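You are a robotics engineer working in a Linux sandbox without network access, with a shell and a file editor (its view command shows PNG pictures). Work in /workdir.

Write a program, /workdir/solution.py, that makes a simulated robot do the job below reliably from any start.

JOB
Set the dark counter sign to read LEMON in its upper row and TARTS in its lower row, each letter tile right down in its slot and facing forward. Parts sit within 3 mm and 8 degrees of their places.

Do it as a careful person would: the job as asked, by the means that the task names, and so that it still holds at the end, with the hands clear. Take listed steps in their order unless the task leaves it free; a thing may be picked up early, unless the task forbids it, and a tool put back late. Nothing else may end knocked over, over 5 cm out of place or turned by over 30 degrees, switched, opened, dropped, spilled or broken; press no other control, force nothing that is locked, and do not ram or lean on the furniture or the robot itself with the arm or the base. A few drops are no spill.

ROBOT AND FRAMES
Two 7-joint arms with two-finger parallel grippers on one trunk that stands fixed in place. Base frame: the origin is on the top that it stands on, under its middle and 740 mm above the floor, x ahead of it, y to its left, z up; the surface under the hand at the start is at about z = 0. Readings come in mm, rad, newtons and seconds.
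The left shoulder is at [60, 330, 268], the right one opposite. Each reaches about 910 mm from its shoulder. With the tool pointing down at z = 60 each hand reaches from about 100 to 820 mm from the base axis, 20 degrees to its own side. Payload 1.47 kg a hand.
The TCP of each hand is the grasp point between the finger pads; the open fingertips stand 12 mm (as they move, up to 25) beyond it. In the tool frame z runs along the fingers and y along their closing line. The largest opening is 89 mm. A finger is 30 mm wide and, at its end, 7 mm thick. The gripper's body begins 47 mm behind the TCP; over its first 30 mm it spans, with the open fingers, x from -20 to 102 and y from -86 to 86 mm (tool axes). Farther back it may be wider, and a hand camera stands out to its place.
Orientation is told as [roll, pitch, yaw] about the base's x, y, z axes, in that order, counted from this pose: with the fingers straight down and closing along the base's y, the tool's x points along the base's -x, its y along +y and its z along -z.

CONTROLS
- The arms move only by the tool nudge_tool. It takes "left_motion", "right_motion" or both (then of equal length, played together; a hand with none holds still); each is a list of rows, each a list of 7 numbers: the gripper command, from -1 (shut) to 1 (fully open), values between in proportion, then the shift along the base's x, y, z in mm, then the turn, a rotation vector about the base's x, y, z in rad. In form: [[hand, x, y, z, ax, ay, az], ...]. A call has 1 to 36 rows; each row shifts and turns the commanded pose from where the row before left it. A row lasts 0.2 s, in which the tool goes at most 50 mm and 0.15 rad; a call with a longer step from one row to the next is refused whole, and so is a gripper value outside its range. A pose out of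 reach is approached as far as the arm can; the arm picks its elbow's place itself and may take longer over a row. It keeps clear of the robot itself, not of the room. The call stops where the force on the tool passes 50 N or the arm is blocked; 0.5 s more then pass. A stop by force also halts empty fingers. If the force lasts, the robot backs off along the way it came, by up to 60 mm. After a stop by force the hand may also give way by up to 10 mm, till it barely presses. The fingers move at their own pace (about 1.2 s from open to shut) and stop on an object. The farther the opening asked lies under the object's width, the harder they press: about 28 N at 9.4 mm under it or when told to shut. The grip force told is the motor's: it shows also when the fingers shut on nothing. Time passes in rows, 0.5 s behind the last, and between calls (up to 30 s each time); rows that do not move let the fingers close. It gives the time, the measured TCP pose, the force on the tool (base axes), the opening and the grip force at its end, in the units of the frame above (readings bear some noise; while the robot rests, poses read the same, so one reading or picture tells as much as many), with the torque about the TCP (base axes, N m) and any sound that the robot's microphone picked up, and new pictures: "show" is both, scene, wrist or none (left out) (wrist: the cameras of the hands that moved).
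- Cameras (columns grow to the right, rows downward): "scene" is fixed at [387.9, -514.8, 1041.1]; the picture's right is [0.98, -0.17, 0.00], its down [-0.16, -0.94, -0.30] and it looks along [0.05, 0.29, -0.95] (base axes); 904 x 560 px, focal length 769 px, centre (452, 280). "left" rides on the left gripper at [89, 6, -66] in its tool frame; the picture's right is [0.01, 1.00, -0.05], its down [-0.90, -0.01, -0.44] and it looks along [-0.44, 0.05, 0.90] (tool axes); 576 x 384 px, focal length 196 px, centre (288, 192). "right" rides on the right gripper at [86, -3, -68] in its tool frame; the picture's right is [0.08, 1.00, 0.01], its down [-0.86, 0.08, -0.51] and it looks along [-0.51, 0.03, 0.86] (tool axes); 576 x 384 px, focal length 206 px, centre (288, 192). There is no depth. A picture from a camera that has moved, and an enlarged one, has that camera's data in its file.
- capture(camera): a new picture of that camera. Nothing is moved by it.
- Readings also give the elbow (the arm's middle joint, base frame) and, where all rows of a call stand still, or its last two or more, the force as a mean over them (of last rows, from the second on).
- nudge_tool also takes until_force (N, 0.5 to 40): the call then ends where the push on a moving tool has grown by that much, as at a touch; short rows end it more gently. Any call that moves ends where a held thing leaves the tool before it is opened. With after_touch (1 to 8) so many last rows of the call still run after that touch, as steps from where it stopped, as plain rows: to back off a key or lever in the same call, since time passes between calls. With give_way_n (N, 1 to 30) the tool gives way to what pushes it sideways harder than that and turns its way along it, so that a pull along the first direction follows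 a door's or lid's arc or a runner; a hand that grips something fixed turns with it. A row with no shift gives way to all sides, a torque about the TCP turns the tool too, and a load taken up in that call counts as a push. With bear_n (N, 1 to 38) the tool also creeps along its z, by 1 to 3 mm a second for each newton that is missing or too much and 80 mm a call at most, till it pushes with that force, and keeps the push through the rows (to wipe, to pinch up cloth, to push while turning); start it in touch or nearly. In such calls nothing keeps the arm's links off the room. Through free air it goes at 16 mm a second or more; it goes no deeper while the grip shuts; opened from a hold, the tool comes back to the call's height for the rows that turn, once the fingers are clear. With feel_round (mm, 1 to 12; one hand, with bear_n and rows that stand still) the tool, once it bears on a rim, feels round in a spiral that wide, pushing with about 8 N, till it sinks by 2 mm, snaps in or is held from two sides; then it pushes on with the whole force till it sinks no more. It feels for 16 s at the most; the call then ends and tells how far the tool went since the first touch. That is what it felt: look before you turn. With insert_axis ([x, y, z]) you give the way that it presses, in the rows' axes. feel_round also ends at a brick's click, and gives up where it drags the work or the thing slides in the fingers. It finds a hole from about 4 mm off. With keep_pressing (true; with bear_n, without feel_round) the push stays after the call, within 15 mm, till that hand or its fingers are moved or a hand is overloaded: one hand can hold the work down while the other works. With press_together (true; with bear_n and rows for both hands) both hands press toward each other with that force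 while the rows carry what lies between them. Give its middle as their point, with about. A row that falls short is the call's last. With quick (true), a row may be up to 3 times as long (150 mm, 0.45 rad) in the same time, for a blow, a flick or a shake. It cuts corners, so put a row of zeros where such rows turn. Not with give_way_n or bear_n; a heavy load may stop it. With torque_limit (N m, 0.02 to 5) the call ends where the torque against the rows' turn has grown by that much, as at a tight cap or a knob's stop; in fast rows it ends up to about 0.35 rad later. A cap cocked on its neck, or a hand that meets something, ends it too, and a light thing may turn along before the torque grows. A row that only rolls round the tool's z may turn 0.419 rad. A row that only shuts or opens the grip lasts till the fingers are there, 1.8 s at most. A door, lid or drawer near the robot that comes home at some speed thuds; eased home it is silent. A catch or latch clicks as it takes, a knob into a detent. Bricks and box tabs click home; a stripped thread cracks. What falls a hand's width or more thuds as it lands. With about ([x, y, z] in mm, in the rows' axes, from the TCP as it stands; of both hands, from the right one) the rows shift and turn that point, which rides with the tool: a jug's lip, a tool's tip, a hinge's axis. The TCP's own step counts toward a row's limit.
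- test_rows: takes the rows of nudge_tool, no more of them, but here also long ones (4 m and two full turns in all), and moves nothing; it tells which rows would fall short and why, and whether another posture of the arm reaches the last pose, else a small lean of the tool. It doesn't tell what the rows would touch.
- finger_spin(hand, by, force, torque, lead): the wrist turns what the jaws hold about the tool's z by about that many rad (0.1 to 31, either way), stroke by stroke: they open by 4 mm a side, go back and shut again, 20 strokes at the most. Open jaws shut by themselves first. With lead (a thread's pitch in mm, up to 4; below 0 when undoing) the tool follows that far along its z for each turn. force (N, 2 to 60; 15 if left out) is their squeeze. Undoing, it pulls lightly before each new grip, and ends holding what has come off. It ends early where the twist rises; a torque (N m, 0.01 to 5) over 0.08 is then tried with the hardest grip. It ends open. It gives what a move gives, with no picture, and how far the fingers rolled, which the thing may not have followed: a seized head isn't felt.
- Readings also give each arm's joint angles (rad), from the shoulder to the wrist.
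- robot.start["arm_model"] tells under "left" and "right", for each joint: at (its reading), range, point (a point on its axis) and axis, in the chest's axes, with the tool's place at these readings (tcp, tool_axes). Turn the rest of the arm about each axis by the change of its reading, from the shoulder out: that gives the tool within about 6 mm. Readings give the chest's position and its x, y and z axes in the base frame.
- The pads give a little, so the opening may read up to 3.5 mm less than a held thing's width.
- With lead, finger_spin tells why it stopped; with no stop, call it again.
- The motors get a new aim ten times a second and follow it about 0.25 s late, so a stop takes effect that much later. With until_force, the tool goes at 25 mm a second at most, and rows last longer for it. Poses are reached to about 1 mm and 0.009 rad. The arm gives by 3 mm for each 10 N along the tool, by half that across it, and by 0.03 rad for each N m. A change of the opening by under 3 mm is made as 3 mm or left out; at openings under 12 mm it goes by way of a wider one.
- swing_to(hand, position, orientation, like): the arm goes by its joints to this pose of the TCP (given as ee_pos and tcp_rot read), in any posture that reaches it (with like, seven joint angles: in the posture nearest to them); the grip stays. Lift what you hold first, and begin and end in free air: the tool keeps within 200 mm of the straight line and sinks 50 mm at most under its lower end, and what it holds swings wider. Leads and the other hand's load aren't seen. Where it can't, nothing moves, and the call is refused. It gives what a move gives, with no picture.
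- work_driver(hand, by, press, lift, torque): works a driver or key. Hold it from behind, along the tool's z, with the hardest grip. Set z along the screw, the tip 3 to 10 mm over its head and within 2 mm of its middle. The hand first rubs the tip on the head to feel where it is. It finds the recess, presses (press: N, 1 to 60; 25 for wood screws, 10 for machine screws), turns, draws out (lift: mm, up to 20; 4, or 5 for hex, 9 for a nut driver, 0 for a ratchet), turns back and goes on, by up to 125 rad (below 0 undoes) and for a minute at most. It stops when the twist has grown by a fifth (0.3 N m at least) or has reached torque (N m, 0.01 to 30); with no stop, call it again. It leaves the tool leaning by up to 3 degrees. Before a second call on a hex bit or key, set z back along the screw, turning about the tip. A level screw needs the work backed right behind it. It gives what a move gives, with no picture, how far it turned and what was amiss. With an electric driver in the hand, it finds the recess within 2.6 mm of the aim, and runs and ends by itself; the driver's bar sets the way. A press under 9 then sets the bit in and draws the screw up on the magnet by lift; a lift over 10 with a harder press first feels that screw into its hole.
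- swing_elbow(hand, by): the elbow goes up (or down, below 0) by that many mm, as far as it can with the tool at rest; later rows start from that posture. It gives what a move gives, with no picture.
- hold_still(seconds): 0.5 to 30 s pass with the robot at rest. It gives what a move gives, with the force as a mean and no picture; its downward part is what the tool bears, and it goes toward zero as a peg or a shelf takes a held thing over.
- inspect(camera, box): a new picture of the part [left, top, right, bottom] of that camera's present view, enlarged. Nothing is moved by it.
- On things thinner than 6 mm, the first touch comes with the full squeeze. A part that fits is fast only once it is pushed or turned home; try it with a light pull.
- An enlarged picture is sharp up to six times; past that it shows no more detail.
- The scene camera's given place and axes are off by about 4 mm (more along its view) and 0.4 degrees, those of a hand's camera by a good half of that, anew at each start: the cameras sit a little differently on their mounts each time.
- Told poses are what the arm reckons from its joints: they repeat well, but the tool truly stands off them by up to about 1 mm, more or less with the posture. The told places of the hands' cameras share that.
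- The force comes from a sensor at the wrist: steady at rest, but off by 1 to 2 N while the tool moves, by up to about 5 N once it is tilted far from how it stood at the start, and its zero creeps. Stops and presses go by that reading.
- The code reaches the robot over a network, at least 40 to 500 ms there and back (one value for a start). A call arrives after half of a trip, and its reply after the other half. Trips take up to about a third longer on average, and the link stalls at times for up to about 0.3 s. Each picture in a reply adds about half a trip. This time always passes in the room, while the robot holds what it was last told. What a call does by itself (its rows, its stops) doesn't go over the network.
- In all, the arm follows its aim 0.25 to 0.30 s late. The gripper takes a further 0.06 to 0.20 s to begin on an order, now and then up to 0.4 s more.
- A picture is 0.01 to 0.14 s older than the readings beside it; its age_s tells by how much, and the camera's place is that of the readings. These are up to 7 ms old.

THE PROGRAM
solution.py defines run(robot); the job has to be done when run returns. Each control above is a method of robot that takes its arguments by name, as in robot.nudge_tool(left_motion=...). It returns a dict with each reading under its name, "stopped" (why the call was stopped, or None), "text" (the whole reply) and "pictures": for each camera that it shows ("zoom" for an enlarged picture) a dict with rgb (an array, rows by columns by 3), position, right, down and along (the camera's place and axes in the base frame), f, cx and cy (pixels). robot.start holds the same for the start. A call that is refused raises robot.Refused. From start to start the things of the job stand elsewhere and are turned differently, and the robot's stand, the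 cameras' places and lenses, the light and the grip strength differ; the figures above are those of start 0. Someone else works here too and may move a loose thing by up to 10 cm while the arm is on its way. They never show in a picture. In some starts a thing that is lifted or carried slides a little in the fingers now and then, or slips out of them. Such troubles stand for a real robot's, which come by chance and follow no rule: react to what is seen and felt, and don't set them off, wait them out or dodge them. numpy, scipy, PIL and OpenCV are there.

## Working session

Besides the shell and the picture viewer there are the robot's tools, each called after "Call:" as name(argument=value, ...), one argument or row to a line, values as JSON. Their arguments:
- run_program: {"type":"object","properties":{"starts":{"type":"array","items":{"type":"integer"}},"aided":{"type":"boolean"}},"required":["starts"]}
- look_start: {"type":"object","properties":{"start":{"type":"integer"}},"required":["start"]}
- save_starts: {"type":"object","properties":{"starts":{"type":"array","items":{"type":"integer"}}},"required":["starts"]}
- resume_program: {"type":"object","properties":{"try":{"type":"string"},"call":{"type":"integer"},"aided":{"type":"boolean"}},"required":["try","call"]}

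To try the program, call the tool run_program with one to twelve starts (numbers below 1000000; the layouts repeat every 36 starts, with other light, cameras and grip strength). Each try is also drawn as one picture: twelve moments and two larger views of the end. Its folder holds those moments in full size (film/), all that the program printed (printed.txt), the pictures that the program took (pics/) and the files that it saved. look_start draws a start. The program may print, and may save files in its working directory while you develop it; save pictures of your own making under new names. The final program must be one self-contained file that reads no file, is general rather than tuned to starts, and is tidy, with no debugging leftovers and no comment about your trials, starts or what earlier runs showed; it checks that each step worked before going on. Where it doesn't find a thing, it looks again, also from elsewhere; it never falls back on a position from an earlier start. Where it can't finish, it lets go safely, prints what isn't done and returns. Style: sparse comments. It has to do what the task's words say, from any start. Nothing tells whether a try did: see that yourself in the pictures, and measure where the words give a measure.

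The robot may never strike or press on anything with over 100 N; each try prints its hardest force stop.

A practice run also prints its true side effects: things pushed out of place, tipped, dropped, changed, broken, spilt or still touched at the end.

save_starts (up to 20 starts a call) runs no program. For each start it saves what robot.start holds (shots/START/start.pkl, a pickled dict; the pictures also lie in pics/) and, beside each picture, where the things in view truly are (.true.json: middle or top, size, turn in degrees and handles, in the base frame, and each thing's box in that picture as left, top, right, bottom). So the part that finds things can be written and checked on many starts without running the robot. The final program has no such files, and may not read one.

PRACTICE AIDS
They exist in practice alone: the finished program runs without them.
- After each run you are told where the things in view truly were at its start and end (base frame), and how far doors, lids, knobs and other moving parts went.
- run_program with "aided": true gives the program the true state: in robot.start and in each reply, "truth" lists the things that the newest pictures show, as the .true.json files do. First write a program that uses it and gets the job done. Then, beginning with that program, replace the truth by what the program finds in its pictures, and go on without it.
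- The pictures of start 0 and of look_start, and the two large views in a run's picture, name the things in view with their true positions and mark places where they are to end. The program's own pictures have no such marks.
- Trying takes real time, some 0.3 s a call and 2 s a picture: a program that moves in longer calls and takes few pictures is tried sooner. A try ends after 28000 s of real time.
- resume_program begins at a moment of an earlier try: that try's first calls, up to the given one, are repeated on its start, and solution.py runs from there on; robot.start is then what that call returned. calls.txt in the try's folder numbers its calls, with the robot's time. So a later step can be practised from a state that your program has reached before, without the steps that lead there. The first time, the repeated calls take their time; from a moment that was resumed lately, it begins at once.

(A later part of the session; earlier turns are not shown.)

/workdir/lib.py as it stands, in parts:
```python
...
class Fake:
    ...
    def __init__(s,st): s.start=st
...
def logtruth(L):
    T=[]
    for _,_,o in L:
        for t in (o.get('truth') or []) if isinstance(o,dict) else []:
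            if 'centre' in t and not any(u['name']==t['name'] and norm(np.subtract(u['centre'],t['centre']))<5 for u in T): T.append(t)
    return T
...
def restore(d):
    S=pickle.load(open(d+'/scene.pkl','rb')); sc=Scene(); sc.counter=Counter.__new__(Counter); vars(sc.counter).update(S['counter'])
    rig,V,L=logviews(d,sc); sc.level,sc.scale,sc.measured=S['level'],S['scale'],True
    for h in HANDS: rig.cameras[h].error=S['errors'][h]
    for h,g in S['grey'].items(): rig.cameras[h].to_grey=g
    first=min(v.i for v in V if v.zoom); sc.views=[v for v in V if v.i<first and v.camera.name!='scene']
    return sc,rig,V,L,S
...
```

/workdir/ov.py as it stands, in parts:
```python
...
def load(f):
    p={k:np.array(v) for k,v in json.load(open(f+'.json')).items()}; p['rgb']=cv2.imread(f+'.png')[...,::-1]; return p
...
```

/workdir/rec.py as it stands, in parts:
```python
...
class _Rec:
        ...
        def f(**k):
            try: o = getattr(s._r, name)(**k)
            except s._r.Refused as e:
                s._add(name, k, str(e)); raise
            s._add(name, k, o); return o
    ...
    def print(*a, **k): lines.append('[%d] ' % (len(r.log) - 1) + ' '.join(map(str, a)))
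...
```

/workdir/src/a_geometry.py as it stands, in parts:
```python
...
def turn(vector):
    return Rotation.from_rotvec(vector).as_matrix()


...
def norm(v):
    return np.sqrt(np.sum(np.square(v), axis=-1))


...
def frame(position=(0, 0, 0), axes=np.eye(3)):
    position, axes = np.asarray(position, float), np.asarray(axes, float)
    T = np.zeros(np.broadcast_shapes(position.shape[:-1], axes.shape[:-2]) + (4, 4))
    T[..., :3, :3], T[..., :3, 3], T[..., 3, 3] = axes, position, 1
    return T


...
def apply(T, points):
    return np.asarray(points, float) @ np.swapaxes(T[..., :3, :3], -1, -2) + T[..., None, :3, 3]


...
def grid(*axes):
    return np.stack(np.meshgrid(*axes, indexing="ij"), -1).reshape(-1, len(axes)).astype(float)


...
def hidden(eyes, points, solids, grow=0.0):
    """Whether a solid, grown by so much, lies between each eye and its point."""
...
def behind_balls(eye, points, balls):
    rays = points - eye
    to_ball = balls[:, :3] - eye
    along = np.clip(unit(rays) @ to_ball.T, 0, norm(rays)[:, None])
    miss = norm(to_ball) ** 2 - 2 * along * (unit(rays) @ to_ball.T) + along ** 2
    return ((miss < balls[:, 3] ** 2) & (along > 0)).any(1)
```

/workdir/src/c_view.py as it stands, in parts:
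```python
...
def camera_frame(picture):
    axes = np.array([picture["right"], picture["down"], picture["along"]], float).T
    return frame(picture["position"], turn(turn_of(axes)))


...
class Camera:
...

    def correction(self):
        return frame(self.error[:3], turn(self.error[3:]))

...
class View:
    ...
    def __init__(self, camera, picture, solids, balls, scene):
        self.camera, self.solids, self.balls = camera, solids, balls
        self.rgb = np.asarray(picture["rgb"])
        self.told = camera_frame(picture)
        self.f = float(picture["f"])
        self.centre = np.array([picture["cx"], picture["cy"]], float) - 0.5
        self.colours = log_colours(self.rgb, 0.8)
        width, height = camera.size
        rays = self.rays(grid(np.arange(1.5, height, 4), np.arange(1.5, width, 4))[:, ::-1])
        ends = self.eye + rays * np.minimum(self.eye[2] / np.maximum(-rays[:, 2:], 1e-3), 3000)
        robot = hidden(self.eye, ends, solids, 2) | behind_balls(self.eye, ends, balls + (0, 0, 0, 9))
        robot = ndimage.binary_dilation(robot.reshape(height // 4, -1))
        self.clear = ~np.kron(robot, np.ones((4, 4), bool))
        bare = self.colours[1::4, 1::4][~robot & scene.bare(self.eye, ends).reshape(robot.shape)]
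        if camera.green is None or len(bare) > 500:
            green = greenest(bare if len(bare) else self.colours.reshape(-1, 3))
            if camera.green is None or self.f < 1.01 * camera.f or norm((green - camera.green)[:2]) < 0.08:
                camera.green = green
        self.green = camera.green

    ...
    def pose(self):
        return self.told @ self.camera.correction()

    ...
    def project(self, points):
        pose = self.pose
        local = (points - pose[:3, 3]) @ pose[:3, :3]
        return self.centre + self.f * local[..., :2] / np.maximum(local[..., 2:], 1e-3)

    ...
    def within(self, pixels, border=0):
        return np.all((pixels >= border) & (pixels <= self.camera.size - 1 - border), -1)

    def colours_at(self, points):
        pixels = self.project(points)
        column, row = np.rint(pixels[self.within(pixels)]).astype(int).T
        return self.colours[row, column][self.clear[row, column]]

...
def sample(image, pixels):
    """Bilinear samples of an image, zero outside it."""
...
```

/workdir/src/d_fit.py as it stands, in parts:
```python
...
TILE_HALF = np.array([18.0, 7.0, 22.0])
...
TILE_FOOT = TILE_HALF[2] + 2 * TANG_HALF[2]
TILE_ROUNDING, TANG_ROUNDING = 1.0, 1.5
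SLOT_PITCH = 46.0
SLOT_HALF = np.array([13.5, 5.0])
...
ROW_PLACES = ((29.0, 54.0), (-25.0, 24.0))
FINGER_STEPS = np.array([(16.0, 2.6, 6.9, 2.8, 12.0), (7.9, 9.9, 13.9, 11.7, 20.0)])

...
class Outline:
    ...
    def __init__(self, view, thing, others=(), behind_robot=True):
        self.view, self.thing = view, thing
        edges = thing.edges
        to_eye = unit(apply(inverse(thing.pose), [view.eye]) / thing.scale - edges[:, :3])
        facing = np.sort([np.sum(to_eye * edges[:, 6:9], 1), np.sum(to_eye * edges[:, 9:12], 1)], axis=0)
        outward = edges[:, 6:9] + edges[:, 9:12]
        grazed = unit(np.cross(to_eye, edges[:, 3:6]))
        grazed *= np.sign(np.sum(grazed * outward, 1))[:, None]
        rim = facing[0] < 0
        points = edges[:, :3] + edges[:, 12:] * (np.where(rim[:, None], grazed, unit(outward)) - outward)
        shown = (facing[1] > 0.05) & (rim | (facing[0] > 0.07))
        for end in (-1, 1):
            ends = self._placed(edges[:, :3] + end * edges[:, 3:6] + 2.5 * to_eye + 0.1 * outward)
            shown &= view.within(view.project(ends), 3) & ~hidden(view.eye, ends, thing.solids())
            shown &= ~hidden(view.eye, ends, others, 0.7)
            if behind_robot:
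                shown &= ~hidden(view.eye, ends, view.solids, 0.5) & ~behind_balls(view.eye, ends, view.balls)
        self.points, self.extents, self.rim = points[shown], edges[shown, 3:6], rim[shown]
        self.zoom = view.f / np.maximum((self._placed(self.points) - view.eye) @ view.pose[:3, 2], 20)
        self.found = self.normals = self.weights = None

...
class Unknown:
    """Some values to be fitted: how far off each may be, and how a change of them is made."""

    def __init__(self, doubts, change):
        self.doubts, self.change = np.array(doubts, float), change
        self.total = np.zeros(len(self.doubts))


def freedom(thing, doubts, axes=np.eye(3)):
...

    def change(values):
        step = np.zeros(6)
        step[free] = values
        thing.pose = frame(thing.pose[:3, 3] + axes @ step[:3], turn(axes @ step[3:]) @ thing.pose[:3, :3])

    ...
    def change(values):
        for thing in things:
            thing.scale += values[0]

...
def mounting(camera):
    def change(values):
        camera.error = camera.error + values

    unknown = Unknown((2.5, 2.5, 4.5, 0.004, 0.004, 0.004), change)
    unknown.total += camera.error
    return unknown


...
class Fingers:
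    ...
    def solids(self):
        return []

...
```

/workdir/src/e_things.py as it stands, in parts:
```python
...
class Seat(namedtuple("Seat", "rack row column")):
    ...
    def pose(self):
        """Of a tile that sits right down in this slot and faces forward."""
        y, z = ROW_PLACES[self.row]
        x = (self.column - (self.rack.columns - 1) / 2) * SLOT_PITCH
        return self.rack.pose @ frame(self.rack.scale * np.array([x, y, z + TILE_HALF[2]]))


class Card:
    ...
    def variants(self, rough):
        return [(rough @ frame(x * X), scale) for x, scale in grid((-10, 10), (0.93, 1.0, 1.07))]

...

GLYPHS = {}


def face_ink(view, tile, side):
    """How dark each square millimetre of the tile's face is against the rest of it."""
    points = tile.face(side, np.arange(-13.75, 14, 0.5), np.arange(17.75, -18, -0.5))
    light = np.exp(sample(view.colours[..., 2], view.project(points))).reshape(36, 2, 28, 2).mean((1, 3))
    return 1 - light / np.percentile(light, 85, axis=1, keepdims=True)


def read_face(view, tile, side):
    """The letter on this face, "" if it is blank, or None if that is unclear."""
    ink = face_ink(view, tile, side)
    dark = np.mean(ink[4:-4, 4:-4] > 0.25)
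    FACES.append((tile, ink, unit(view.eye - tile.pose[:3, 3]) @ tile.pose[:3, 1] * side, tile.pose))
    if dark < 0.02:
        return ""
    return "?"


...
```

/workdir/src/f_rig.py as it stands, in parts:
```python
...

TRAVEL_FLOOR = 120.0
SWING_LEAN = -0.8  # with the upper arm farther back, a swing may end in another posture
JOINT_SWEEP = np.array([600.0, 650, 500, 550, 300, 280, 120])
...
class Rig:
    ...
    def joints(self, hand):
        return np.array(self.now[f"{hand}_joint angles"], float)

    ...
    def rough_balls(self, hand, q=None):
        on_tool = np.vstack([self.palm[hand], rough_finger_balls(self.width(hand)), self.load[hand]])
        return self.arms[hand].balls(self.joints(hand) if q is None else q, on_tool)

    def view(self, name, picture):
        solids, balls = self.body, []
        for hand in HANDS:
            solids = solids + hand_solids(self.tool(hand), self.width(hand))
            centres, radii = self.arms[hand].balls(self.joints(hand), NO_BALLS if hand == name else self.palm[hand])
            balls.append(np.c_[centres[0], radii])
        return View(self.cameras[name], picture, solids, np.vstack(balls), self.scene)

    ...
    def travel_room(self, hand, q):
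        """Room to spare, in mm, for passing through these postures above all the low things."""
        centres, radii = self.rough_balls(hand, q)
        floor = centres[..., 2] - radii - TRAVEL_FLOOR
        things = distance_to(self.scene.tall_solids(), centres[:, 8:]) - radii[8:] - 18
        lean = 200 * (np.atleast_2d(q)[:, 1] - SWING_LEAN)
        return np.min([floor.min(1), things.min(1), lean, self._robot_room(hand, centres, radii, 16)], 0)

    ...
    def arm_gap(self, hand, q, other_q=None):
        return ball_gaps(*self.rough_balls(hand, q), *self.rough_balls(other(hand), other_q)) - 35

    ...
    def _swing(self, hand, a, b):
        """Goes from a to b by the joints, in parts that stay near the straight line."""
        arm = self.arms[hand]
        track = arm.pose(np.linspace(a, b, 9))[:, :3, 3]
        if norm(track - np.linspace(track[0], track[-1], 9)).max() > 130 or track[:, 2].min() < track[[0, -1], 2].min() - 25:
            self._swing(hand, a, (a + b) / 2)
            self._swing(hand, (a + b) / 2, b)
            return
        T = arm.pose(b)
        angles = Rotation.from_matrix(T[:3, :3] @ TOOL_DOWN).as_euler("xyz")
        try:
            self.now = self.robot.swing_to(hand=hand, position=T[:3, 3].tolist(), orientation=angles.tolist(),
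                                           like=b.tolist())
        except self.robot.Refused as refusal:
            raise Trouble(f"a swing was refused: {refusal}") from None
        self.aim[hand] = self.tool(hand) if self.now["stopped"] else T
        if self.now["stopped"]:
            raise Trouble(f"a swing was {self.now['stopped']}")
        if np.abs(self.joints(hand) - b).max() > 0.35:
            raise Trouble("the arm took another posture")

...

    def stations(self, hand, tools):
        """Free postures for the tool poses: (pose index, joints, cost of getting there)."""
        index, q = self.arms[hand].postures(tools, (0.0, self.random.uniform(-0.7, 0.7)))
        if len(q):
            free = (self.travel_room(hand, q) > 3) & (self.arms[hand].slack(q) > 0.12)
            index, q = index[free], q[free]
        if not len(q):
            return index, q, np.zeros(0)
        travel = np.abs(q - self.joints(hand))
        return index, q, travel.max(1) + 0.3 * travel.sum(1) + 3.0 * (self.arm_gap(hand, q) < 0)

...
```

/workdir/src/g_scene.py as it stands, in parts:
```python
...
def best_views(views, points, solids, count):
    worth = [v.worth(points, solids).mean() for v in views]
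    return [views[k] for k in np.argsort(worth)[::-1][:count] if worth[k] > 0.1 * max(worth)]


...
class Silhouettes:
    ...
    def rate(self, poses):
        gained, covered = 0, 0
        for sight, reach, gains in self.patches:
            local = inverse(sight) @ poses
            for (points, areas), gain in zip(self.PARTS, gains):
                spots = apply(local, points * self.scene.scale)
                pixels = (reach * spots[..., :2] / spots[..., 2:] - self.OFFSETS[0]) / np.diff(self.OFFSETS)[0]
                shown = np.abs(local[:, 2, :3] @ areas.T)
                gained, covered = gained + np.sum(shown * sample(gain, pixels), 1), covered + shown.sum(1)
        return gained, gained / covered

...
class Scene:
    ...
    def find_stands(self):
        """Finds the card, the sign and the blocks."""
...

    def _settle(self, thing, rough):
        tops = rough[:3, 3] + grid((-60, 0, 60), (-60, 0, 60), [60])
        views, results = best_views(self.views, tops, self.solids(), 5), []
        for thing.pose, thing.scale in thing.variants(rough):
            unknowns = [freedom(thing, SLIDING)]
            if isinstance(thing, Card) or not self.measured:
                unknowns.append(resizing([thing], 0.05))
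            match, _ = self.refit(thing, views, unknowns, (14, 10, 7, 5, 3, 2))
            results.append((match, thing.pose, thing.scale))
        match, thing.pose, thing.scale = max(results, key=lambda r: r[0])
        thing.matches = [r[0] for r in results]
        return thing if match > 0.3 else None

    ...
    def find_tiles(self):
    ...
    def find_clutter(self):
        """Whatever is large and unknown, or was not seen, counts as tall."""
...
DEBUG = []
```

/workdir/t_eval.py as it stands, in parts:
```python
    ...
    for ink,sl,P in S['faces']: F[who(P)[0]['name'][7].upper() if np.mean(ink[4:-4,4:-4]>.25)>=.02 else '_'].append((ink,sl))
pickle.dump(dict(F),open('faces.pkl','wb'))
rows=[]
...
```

View /workdir/view/a.png

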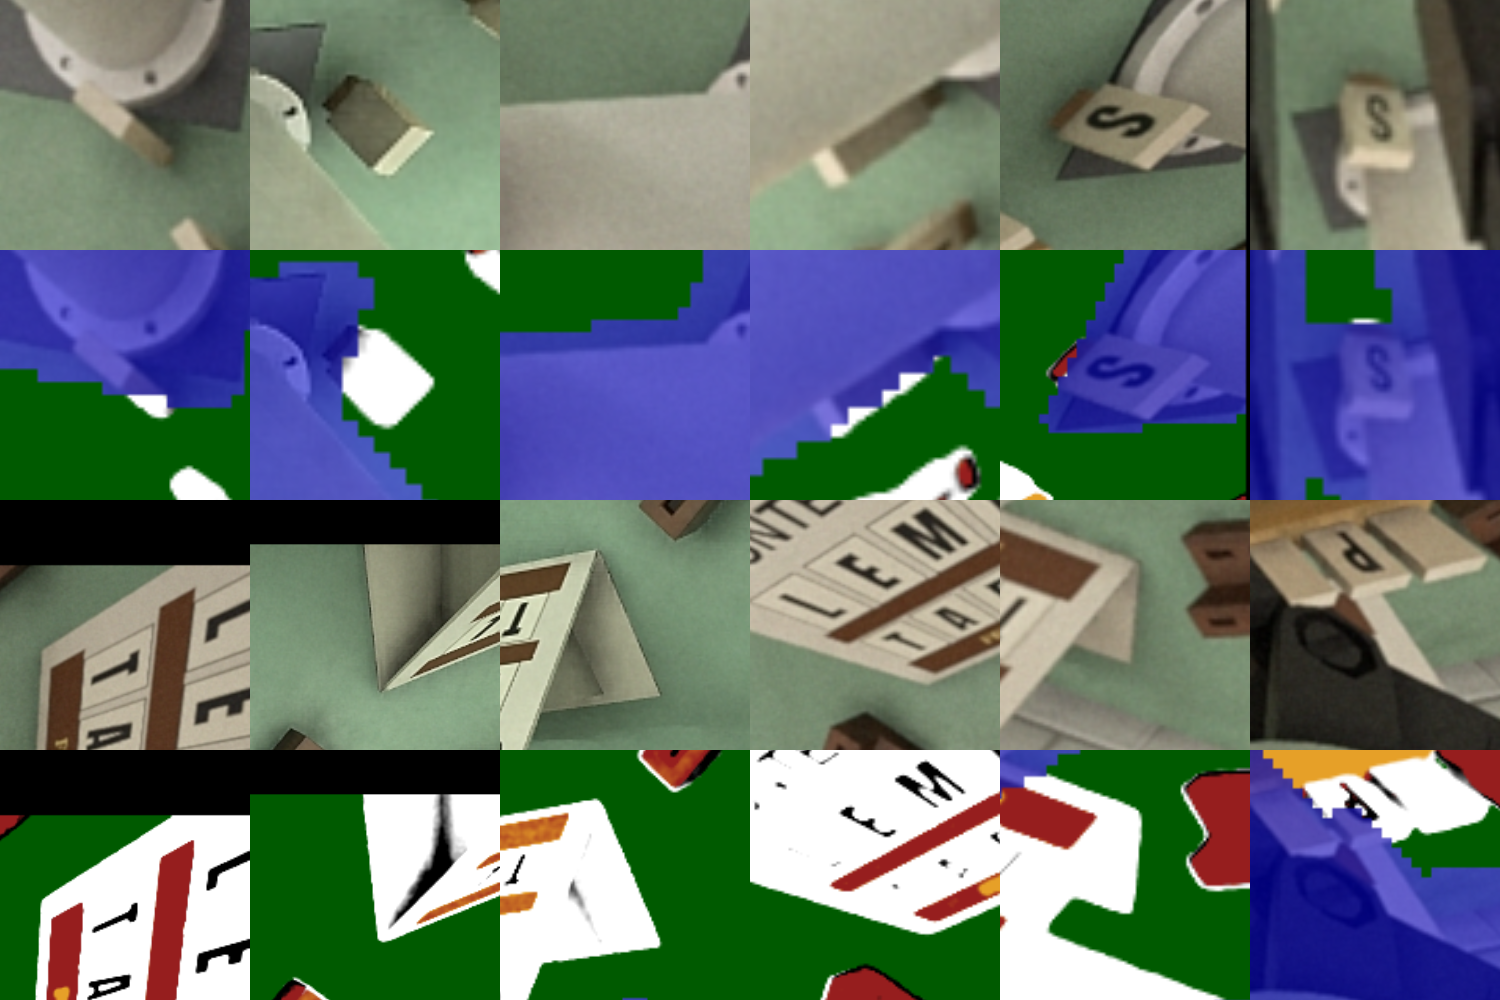

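```bash
cd /workdir && cat > mk_glyphs.py <<'E'
import pickle,numpy as np,cv2
from scipy import ndimage
F=pickle.load(open('faces.pkl','rb')); out=[]
for k in 'LEMONTARSCHPU':
    ims=[]
    for ink,sl in sorted(F[k],key=lambda f:-f[1])[:5]:
        a=np.clip(ink/np.percentile(ink[ink>.25],70),0,1); a[a<.15]=0
        big=cv2.resize(a,None,fx=8,fy=8)>.5; r=np.flatnonzero(big.any(1)); c=np.flatnonzero(big.any(0))
        if c[0]==0 or r[0]==0: continue
        ims.append(ndimage.shift(a,(18-(r[0]+r[-1]+1)/16,14-(c[0]+c[-1]+1)/16),order=1))
    m=np.median(ims,0)[2:-2,2:-2]>.5
    h=np.packbits(m).tobytes().hex(); out.append('    "%s": "%s"\n         "%s",\n'%(k,h[:96],h[96:]))
s=open('src/e_things.py').read()
a=s.index('GLYPHS = '); b=s.index('def face_ink')
s=s[:a]+"# The tiles' typeface: 32 rows of 24 one-millimetre bits. The last four keep look-alikes from passing.\nGLYPHS = {\n"+''.join(out)+"}\n\n\n"+s[b:]
a=s.index('    dark = np.mean(ink')
s=s[:a]+'''    if np.mean(ink[4:-4, 6:-6] > 0.25) < 0.02:
        return ""
    return letter_of(ink)


def letter_of(ink):
    ink = np.pad(cv2.GaussianBlur(ink.astype(np.float32), (0, 0), 0.5), 2)
    misfits = []
    for letter, bits in GLYPHS.items():
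        glyph = np.unpackbits(np.frombuffer(bytes.fromhex(bits), np.uint8)).reshape(32, 24).astype(np.float32)
        likeness = max(cv2.matchTemplate(ink, ndimage.gaussian_filter(glyph, blur, mode="constant"),
                                         cv2.TM_CCOEFF_NORMED).max() for blur in (0.7, 1.2))
        misfits.append((1 - likeness, letter))
    (best, letter), (second, _) = sorted(misfits)[:2]
    DEBUG.append((best, second))
    return letter if best < 0.15 and second > 1.6 * best else None
'''
open('src/e_things.py','w').write(s)
E
python mk_glyphs.py && python - <<'E'
s=open('src/e_things.py').read()
s=s.replace("np.array([x, y, z + TILE_HALF[2]])","np.array([x, y, z + TILE_FOOT - SLOT_DEPTH])")
s=s.replace("grid((-10, 10), (0.93, 1.0, 1.07))","grid((-16, 0, 16), (0.94, 1.0, 1.06))")
open('src/e_things.py','w').write(s)
s=open('src/d_fit.py').read()
s=s.replace("SLOT_PITCH = 46.0","SLOT_PITCH, SLOT_DEPTH = 46.0, 11.5")
s=s.replace("(16.0, 2.6, 6.9, 2.8, 12.0), (7.9, 9.9, 13.9, 11.7, 20.0)","(16.0, 2.6, 6.9, 3.2, 12.0), (7.9, 9.9, 13.9, 12.1, 20.0)")
s=s.replace("shown &= ~hidden(view.eye, ends, view.solids, 0.5) & ~behind_balls(view.eye, ends, view.balls)","shown &= ~view.behind_robot(ends)")
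s=s.replace('''    def change(values):
        view.told = frame(view.told[:3, 3] + values[:3], turn(values[3:]) @ view.told[:3, :3])

    return Unknown((0.4, 0.4, 0.4, 5e-4, 5e-4, 5e-4), change)''','''    def change(values):
        view.error = view.error + values

    return Unknown((0.5, 0.5, 0.5, 5e-4, 5e-4, 5e-4), change, view.error)''')
s=s.replace('''    unknown = Unknown((2.5, 2.5, 4.5, 0.004, 0.004, 0.004), change)
    unknown.total += camera.error
    return unknown''','''    return Unknown((2.5, 2.5, 4.5, 0.004, 0.004, 0.004), change, camera.error)''')
s=s.replace('''    def __init__(self, doubts, change):
        self.doubts, self.change = np.array(doubts, float), change
        self.total = np.zeros(len(self.doubts))''','''    def __init__(self, doubts, change, so_far=0.0):
        self.doubts, self.change = np.array(doubts, float), change
        self.total = np.zeros(len(self.doubts)) + so_far''')
open('src/d_fit.py','w').write(s)
s=open('src/c_view.py').read()
s=s.replace("        self.told = camera_frame(picture)\n","        self.told, self.error = camera_frame(picture), np.zeros(6)\n")
s=s.replace("        return self.told @ self.camera.correction()","        return self.told @ self.camera.correction(self.error)")
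s=s.replace('''    def correction(self):
        return frame(self.error[:3], turn(self.error[3:]))''','''    def correction(self, extra=0.0):
        error = self.error + extra
        return frame(error[:3], turn(error[3:]))''')
s=s.replace('''    def colours_at(''','''    def behind_robot(self, points):
        return hidden(self.eye, points, self.solids, 0.5) | behind_balls(self.eye, points, self.balls)

    def shows(self, points, solids):
        return self.within(self.project(points)) & ~self.behind_robot(points) & ~hidden(self.eye, points, solids)

    def colours_at(''')
open('src/c_view.py','w').write(s)
s=open('src/g_scene.py').read()
s=s.replace('''        tops = rough[:3, 3] + grid((-60, 0, 60), (-60, 0, 60), [60])
        views, results = best_views(self.views, tops, self.solids(), 5), []
''','''        thing.pose, results = rough, []
        views = self.views_of(thing)
''')
s=s.replace('''    def _settle(self''','''    def views_of(self, thing):
        """The best wide pictures of each half of the thing."""
        points = thing.edges[::3, :3]
        halves = (apply(thing.pose, points[side * points[:, 0] > 0]) for side in (-1, 1))
        return list(dict.fromkeys(v for half in halves for v in best_views(self.views, half, self.solids(thing), 4)))

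    def _settle(self''')
s=s.replace('''                gained, covered = gained + np.sum(shown * sample(gain, pixels), 1), covered + shown.sum(1)
        return gained, gained / covered''','''                said = sample(gain, pixels)
                gained, covered = gained + np.sum(shown * said, 1), covered + np.sum(shown * (0.2 + 0.8 * (said != 0)), 1)
        return gained, gained / covered''')
open('src/g_scene.py','w').write(s)
s=open('src/f_rig.py').read()
s=s.replace("TRAVEL_FLOOR = 120.0\n","TRAVEL_FLOOR, CEILING = 120.0, 850.0\n")
s=s.replace("floor = centres[..., 2] - radii - TRAVEL_FLOOR","floor = np.minimum(centres[..., 2] - TRAVEL_FLOOR, CEILING - centres[..., 2]) - radii")
s=s.replace("if np.abs(self.joints(hand) - b).max() > 0.35:","if norm(self.rough_balls(hand)[0] - self.rough_balls(hand, b)[0]).max() > 60:")
s=s.replace('''        return index, q, travel.max(1) + 0.3 * travel.sum(1) + 3.0 * (self.arm_gap(hand, q) < 0)''','''        return index, q, self.travel_cost(hand, q)''').replace('''        travel = np.abs(q - self.joints(hand))
''','')
s=s.replace('''    def stations(self''','''    def travel_cost(self, hand, q):
        travel = np.abs(q - self.joints(hand))
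        upright = np.abs(q[:, 1]) < 0.07
        return travel.max(1) + 0.3 * travel.sum(1) + 3.0 * (self.arm_gap(hand, q) < 0) + 2.0 * upright

    def stations(self''')
open('src/f_rig.py','w').write(s)
E
cat > t_scene.py <<'E'
exec(open('lib.py').read())
import sys,time
def yaw(T): return np.degrees(np.arctan2(T[1,0],T[0,0]))
for d in sys.argv[1:]:
    try: sc,rig,V,L,S=restore(d)
    except FileNotFoundError: continue
    T=logtruth(L); t0=time.time(); sc.find_stands(); t1=time.time(); out=[]
    for th in (sc.card,sc.sign,*sc.blocks):
        if not th: print('missing'); continue
        t=min([t for t in T if 'tile' not in t['name']],key=lambda t:norm(th.pose[:2,3]-t['centre'][:2]))
        out.append('%s %.1f %.1f s%.2f m%.2f'%(t['name'][-4:],norm(th.pose[:2,3]-t['centre'][:2]),(yaw(th.pose)-t['yaw']+180)%360-180,th.score,max(th.matches))+(' L%.0f'%(th.scale*300-t['size'][0]) if th is sc.card else '/%.2f'%min(th.matches)))
    print(d,*out,sep=' | ')
    DEBUG.clear(); sc.find_tiles(); t2=time.time(); sc.find_clutter(); out=[]
    for x in DEBUG:
        t=min(T,key=lambda t:norm(x[0]-t['centre'])); real=norm(x[0]-t['centre'])<35
        if len(x[2]) or real: out.append('%s%s g%d s%.2f %s'%(t['name'][7] if real else x[0].round(),'',*x[1][0],x[2][:3]))
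    print('   ',*out,sep=' | '); E=[]
    for th in sc.tiles:
        c=apply(th.pose,[-6*sc.scale*Z])[0]; t=min(T,key=lambda t:norm(c-t['centre'])); E.append(norm(c-t['centre']))
    print('   ',len(sc.tiles),np.round(E,1),[(*c[0][:2,3].astype(int).tolist(),round(c[2])) for c in sc.clutter],[t['centre'] for t in T if t['name']=='lid'],'time %.1f %.1f'%(t1-t0,t2-t1))
E
export OMP_NUM_THREADS=1 OPENBLAS_NUM_THREADS=1; (python t_scene.py runs/008_start{0,17,18,20} > o1.txt &  python t_scene.py runs/008_start{21,29,5} > o2.txt; wait); cat o1.txt o2.txt; python - <<'E'
exec(open('lib.py').read())
F=pickle.load(open('faces.pkl','rb'))
for k in F:
    if k=='_': continue
    DEBUG.clear(); r=[letter_of(i) for i,_ in F[k]]; D=np.array(DEBUG); print(k,set(r),D[:,0].max().round(3),(D[:,1]/D[:,0]).min().round(1),end=' | ')
E
```

```text
runs/008_start0 | card 2.3 0.6 s1.31 m0.76 L4 | sign 1.4 0.3 s1.38 m0.83/0.37 | lock 0.7 -0.5 s1.27 m0.83/0.55 | lock 0.7 -0.4 s1.15 m0.66/0.37
    | t g4754 s0.69 [1.34 1.31 0.86] | s g7035 s0.72 [1.36] | n g5710 s0.66 [1.36 1.27] | t g6621 s0.71 [1.35 0.8 ]
    14 [0.9 1.3 0.4 0.6 1.  0.8 0.7 0.6 0.9 0.8 1.1 0.9 0.8 1. ] [(277, 478, 63)] [[275.0, 468.0, 160.0]] time 7.9 18.7
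runs/008_start17 | card 8.8 0.5 s1.26 m0.54 L-20 | sign 1.0 -0.5 s0.99 m0.94/0.52 | lock 0.1 0.3 s0.99 m0.82/0.52 | lock 0.8 0.1 s0.93 m0.73/0.44
    | l g5981 s0.77 [1.43] | s g3941 s0.69 [1.39 1.32 0.84] | t g2658 s0.67 [1.4  0.94 1.18] | t g4334 s0.63 [1.43 1.36 0.9 ] | [ 515. -456.   47.] g1217 s0.45 [0.86] | n g3456 s0.56 [1.33 1.29] | s g0 s0.00 []
    15 [  1.3   0.9   0.8   0.9   1.1   0.8   1.1   1.    0.4   1.1   1.8   1.    0.6 164.5   1.2] [(465, -958, 59)] [[609.0, 93.0, 156.0]] time 7.0 15.3
runs/008_start18 | card 2.4 -0.7 s1.23 m0.70 L2 | sign 1.1 -0.0 s1.34 m0.90/0.52 | lock 0.7 -0.2 s1.27 m0.83/0.47 | lock 0.5 0.1 s1.22 m0.74/0.47
    | t g7200 s0.71 [1.39 0.87] | l g9456 s0.78 [1.35] | n g3258 s0.66 [1.37 1.26] | s g6634 s0.69 [1.41 1.33 0.84] | [ -13. -408.   63.] g277 s0.22 [1.28] | [-24. 280.   3.] g473 s0.20 [1.27]
    16 [  1.1   1.5   1.4   0.9   1.3   1.1   1.5   0.9   1.2   0.8   1.    0.8   0.9   0.9 296.8 200.8] [] [[579.0, 465.0, 154.0]] time 7.3 12.6
runs/008_start20 | card 1.0 0.2 s1.22 m0.58 L4 | sign 0.7 -0.5 s1.15 m0.80/0.42 | lock 0.4 -0.3 s1.18 m0.78/0.50 | lock 1.1 -0.3 s1.00 m0.70/0.51
    | t g5435 s0.74 [1.38 0.81] | l g4299 s0.69 [1.45 1.39 0.96] | t g3925 s0.70 [1.36 1.3  0.91] | [ 147. -364.   99.] g777 s0.52 [1.17] | t g-522 s-0.20 [] | a g-52 s-0.03 [] | n g-48 s-0.05 []
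    14 [  0.5   0.2   0.5   0.2   0.9   0.5   0.4   0.2   0.7   0.4   0.8   1.2   1.4 116.4] [(459, 359, 71), (482, 322, 62), (468, 401, 62), (680, -771, 59)] [[408.0, 301.0, 157.0]] time 6.4 10.1
runs/008_start21 | card 1.7 0.2 s1.26 m0.90 L4 | sign 0.9 0.3 s1.35 m0.89/0.38 | lock 0.3 -0.3 s1.31 m0.72/0.47 | lock 1.8 0.5 s1.21 m0.71/0.49
    | l g4796 s0.74 [1.39 0.86] | t g6585 s0.72 [1.25 0.82] | s g7129 s0.80 [1.24] | t g3254 s0.57 [1.29 1.31]
    14 [1.1 1.1 1.2 1.1 1.3 1.4 1.6 1.8 1.8 2.2 1.5 1.1 0.8 1.5] [(996, 103, 66)] [[973.0, 104.0, 153.0]] time 5.0 9.7
runs/008_start29 | card 1.4 -0.3 s1.32 m0.84 L1 | sign 0.2 -0.2 s1.38 m0.93/0.45 | lock 1.4 -0.1 s1.32 m0.83/0.50 | lock 1.1 0.0 s1.17 m0.81/0.44
    | t g5981 s0.66 [1.43 1.17 0.91] | t g3522 s0.62 [1.43 1.35] | s g4105 s0.67 [1.4  1.34] | n g2421 s0.59 [1.42 1.03 0.92] | r g40 s0.02 []
    14 [1.8 1.6 1.7 1.4 1.4 1.6 1.6 1.7 1.1 1.2 1.4 1.  1.3 1.3] [(1127, -96, 71), (1085, -90, 70)] [[1068.0, -88.0, 150.0]] time 7.1 11.7
runs/008_start5 | card 3.4 0.7 s1.26 m0.68 L4 | sign 0.5 0.4 s1.27 m0.85/0.38 | lock 2.0 -0.4 s1.25 m0.78/0.57 | lock 0.5 -0.2 s1.17 m0.68/0.47
    | l g3704 s0.62 [1.36 1.21] | n g4387 s0.65 [1.31 1.27] | t g3569 s0.69 [1.4  1.36 0.88] | s g3733 s0.68 [1.32 0.94 1.27]
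    14 [1.5 1.3 2.  1.9 1.5 0.7 1.  0.8 1.  0.7 0.7 1.2 1.4 0.9] [] [[350.0, 431.0, 159.0]] time 6.1 12.0
P {'P'} 0.041 5.1 | L {'L'} 0.025 6.3 | R {'R'} 0.047 2.3 | T {'T'} 0.022 9.8 | C {'C'} 0.028 3.6 | H {'H'} 0.041 2.1 | N {'N'} 0.048 1.8 | A {'A'} 0.045 3.0 | M {'M', None} 0.398 1.0 | E {'E'} 0.035 4.8 | O {'O'} 0.045 2.6 | U {'U'} 0.052 2.1 | S {'S'} 0.033 6.3 | 
```

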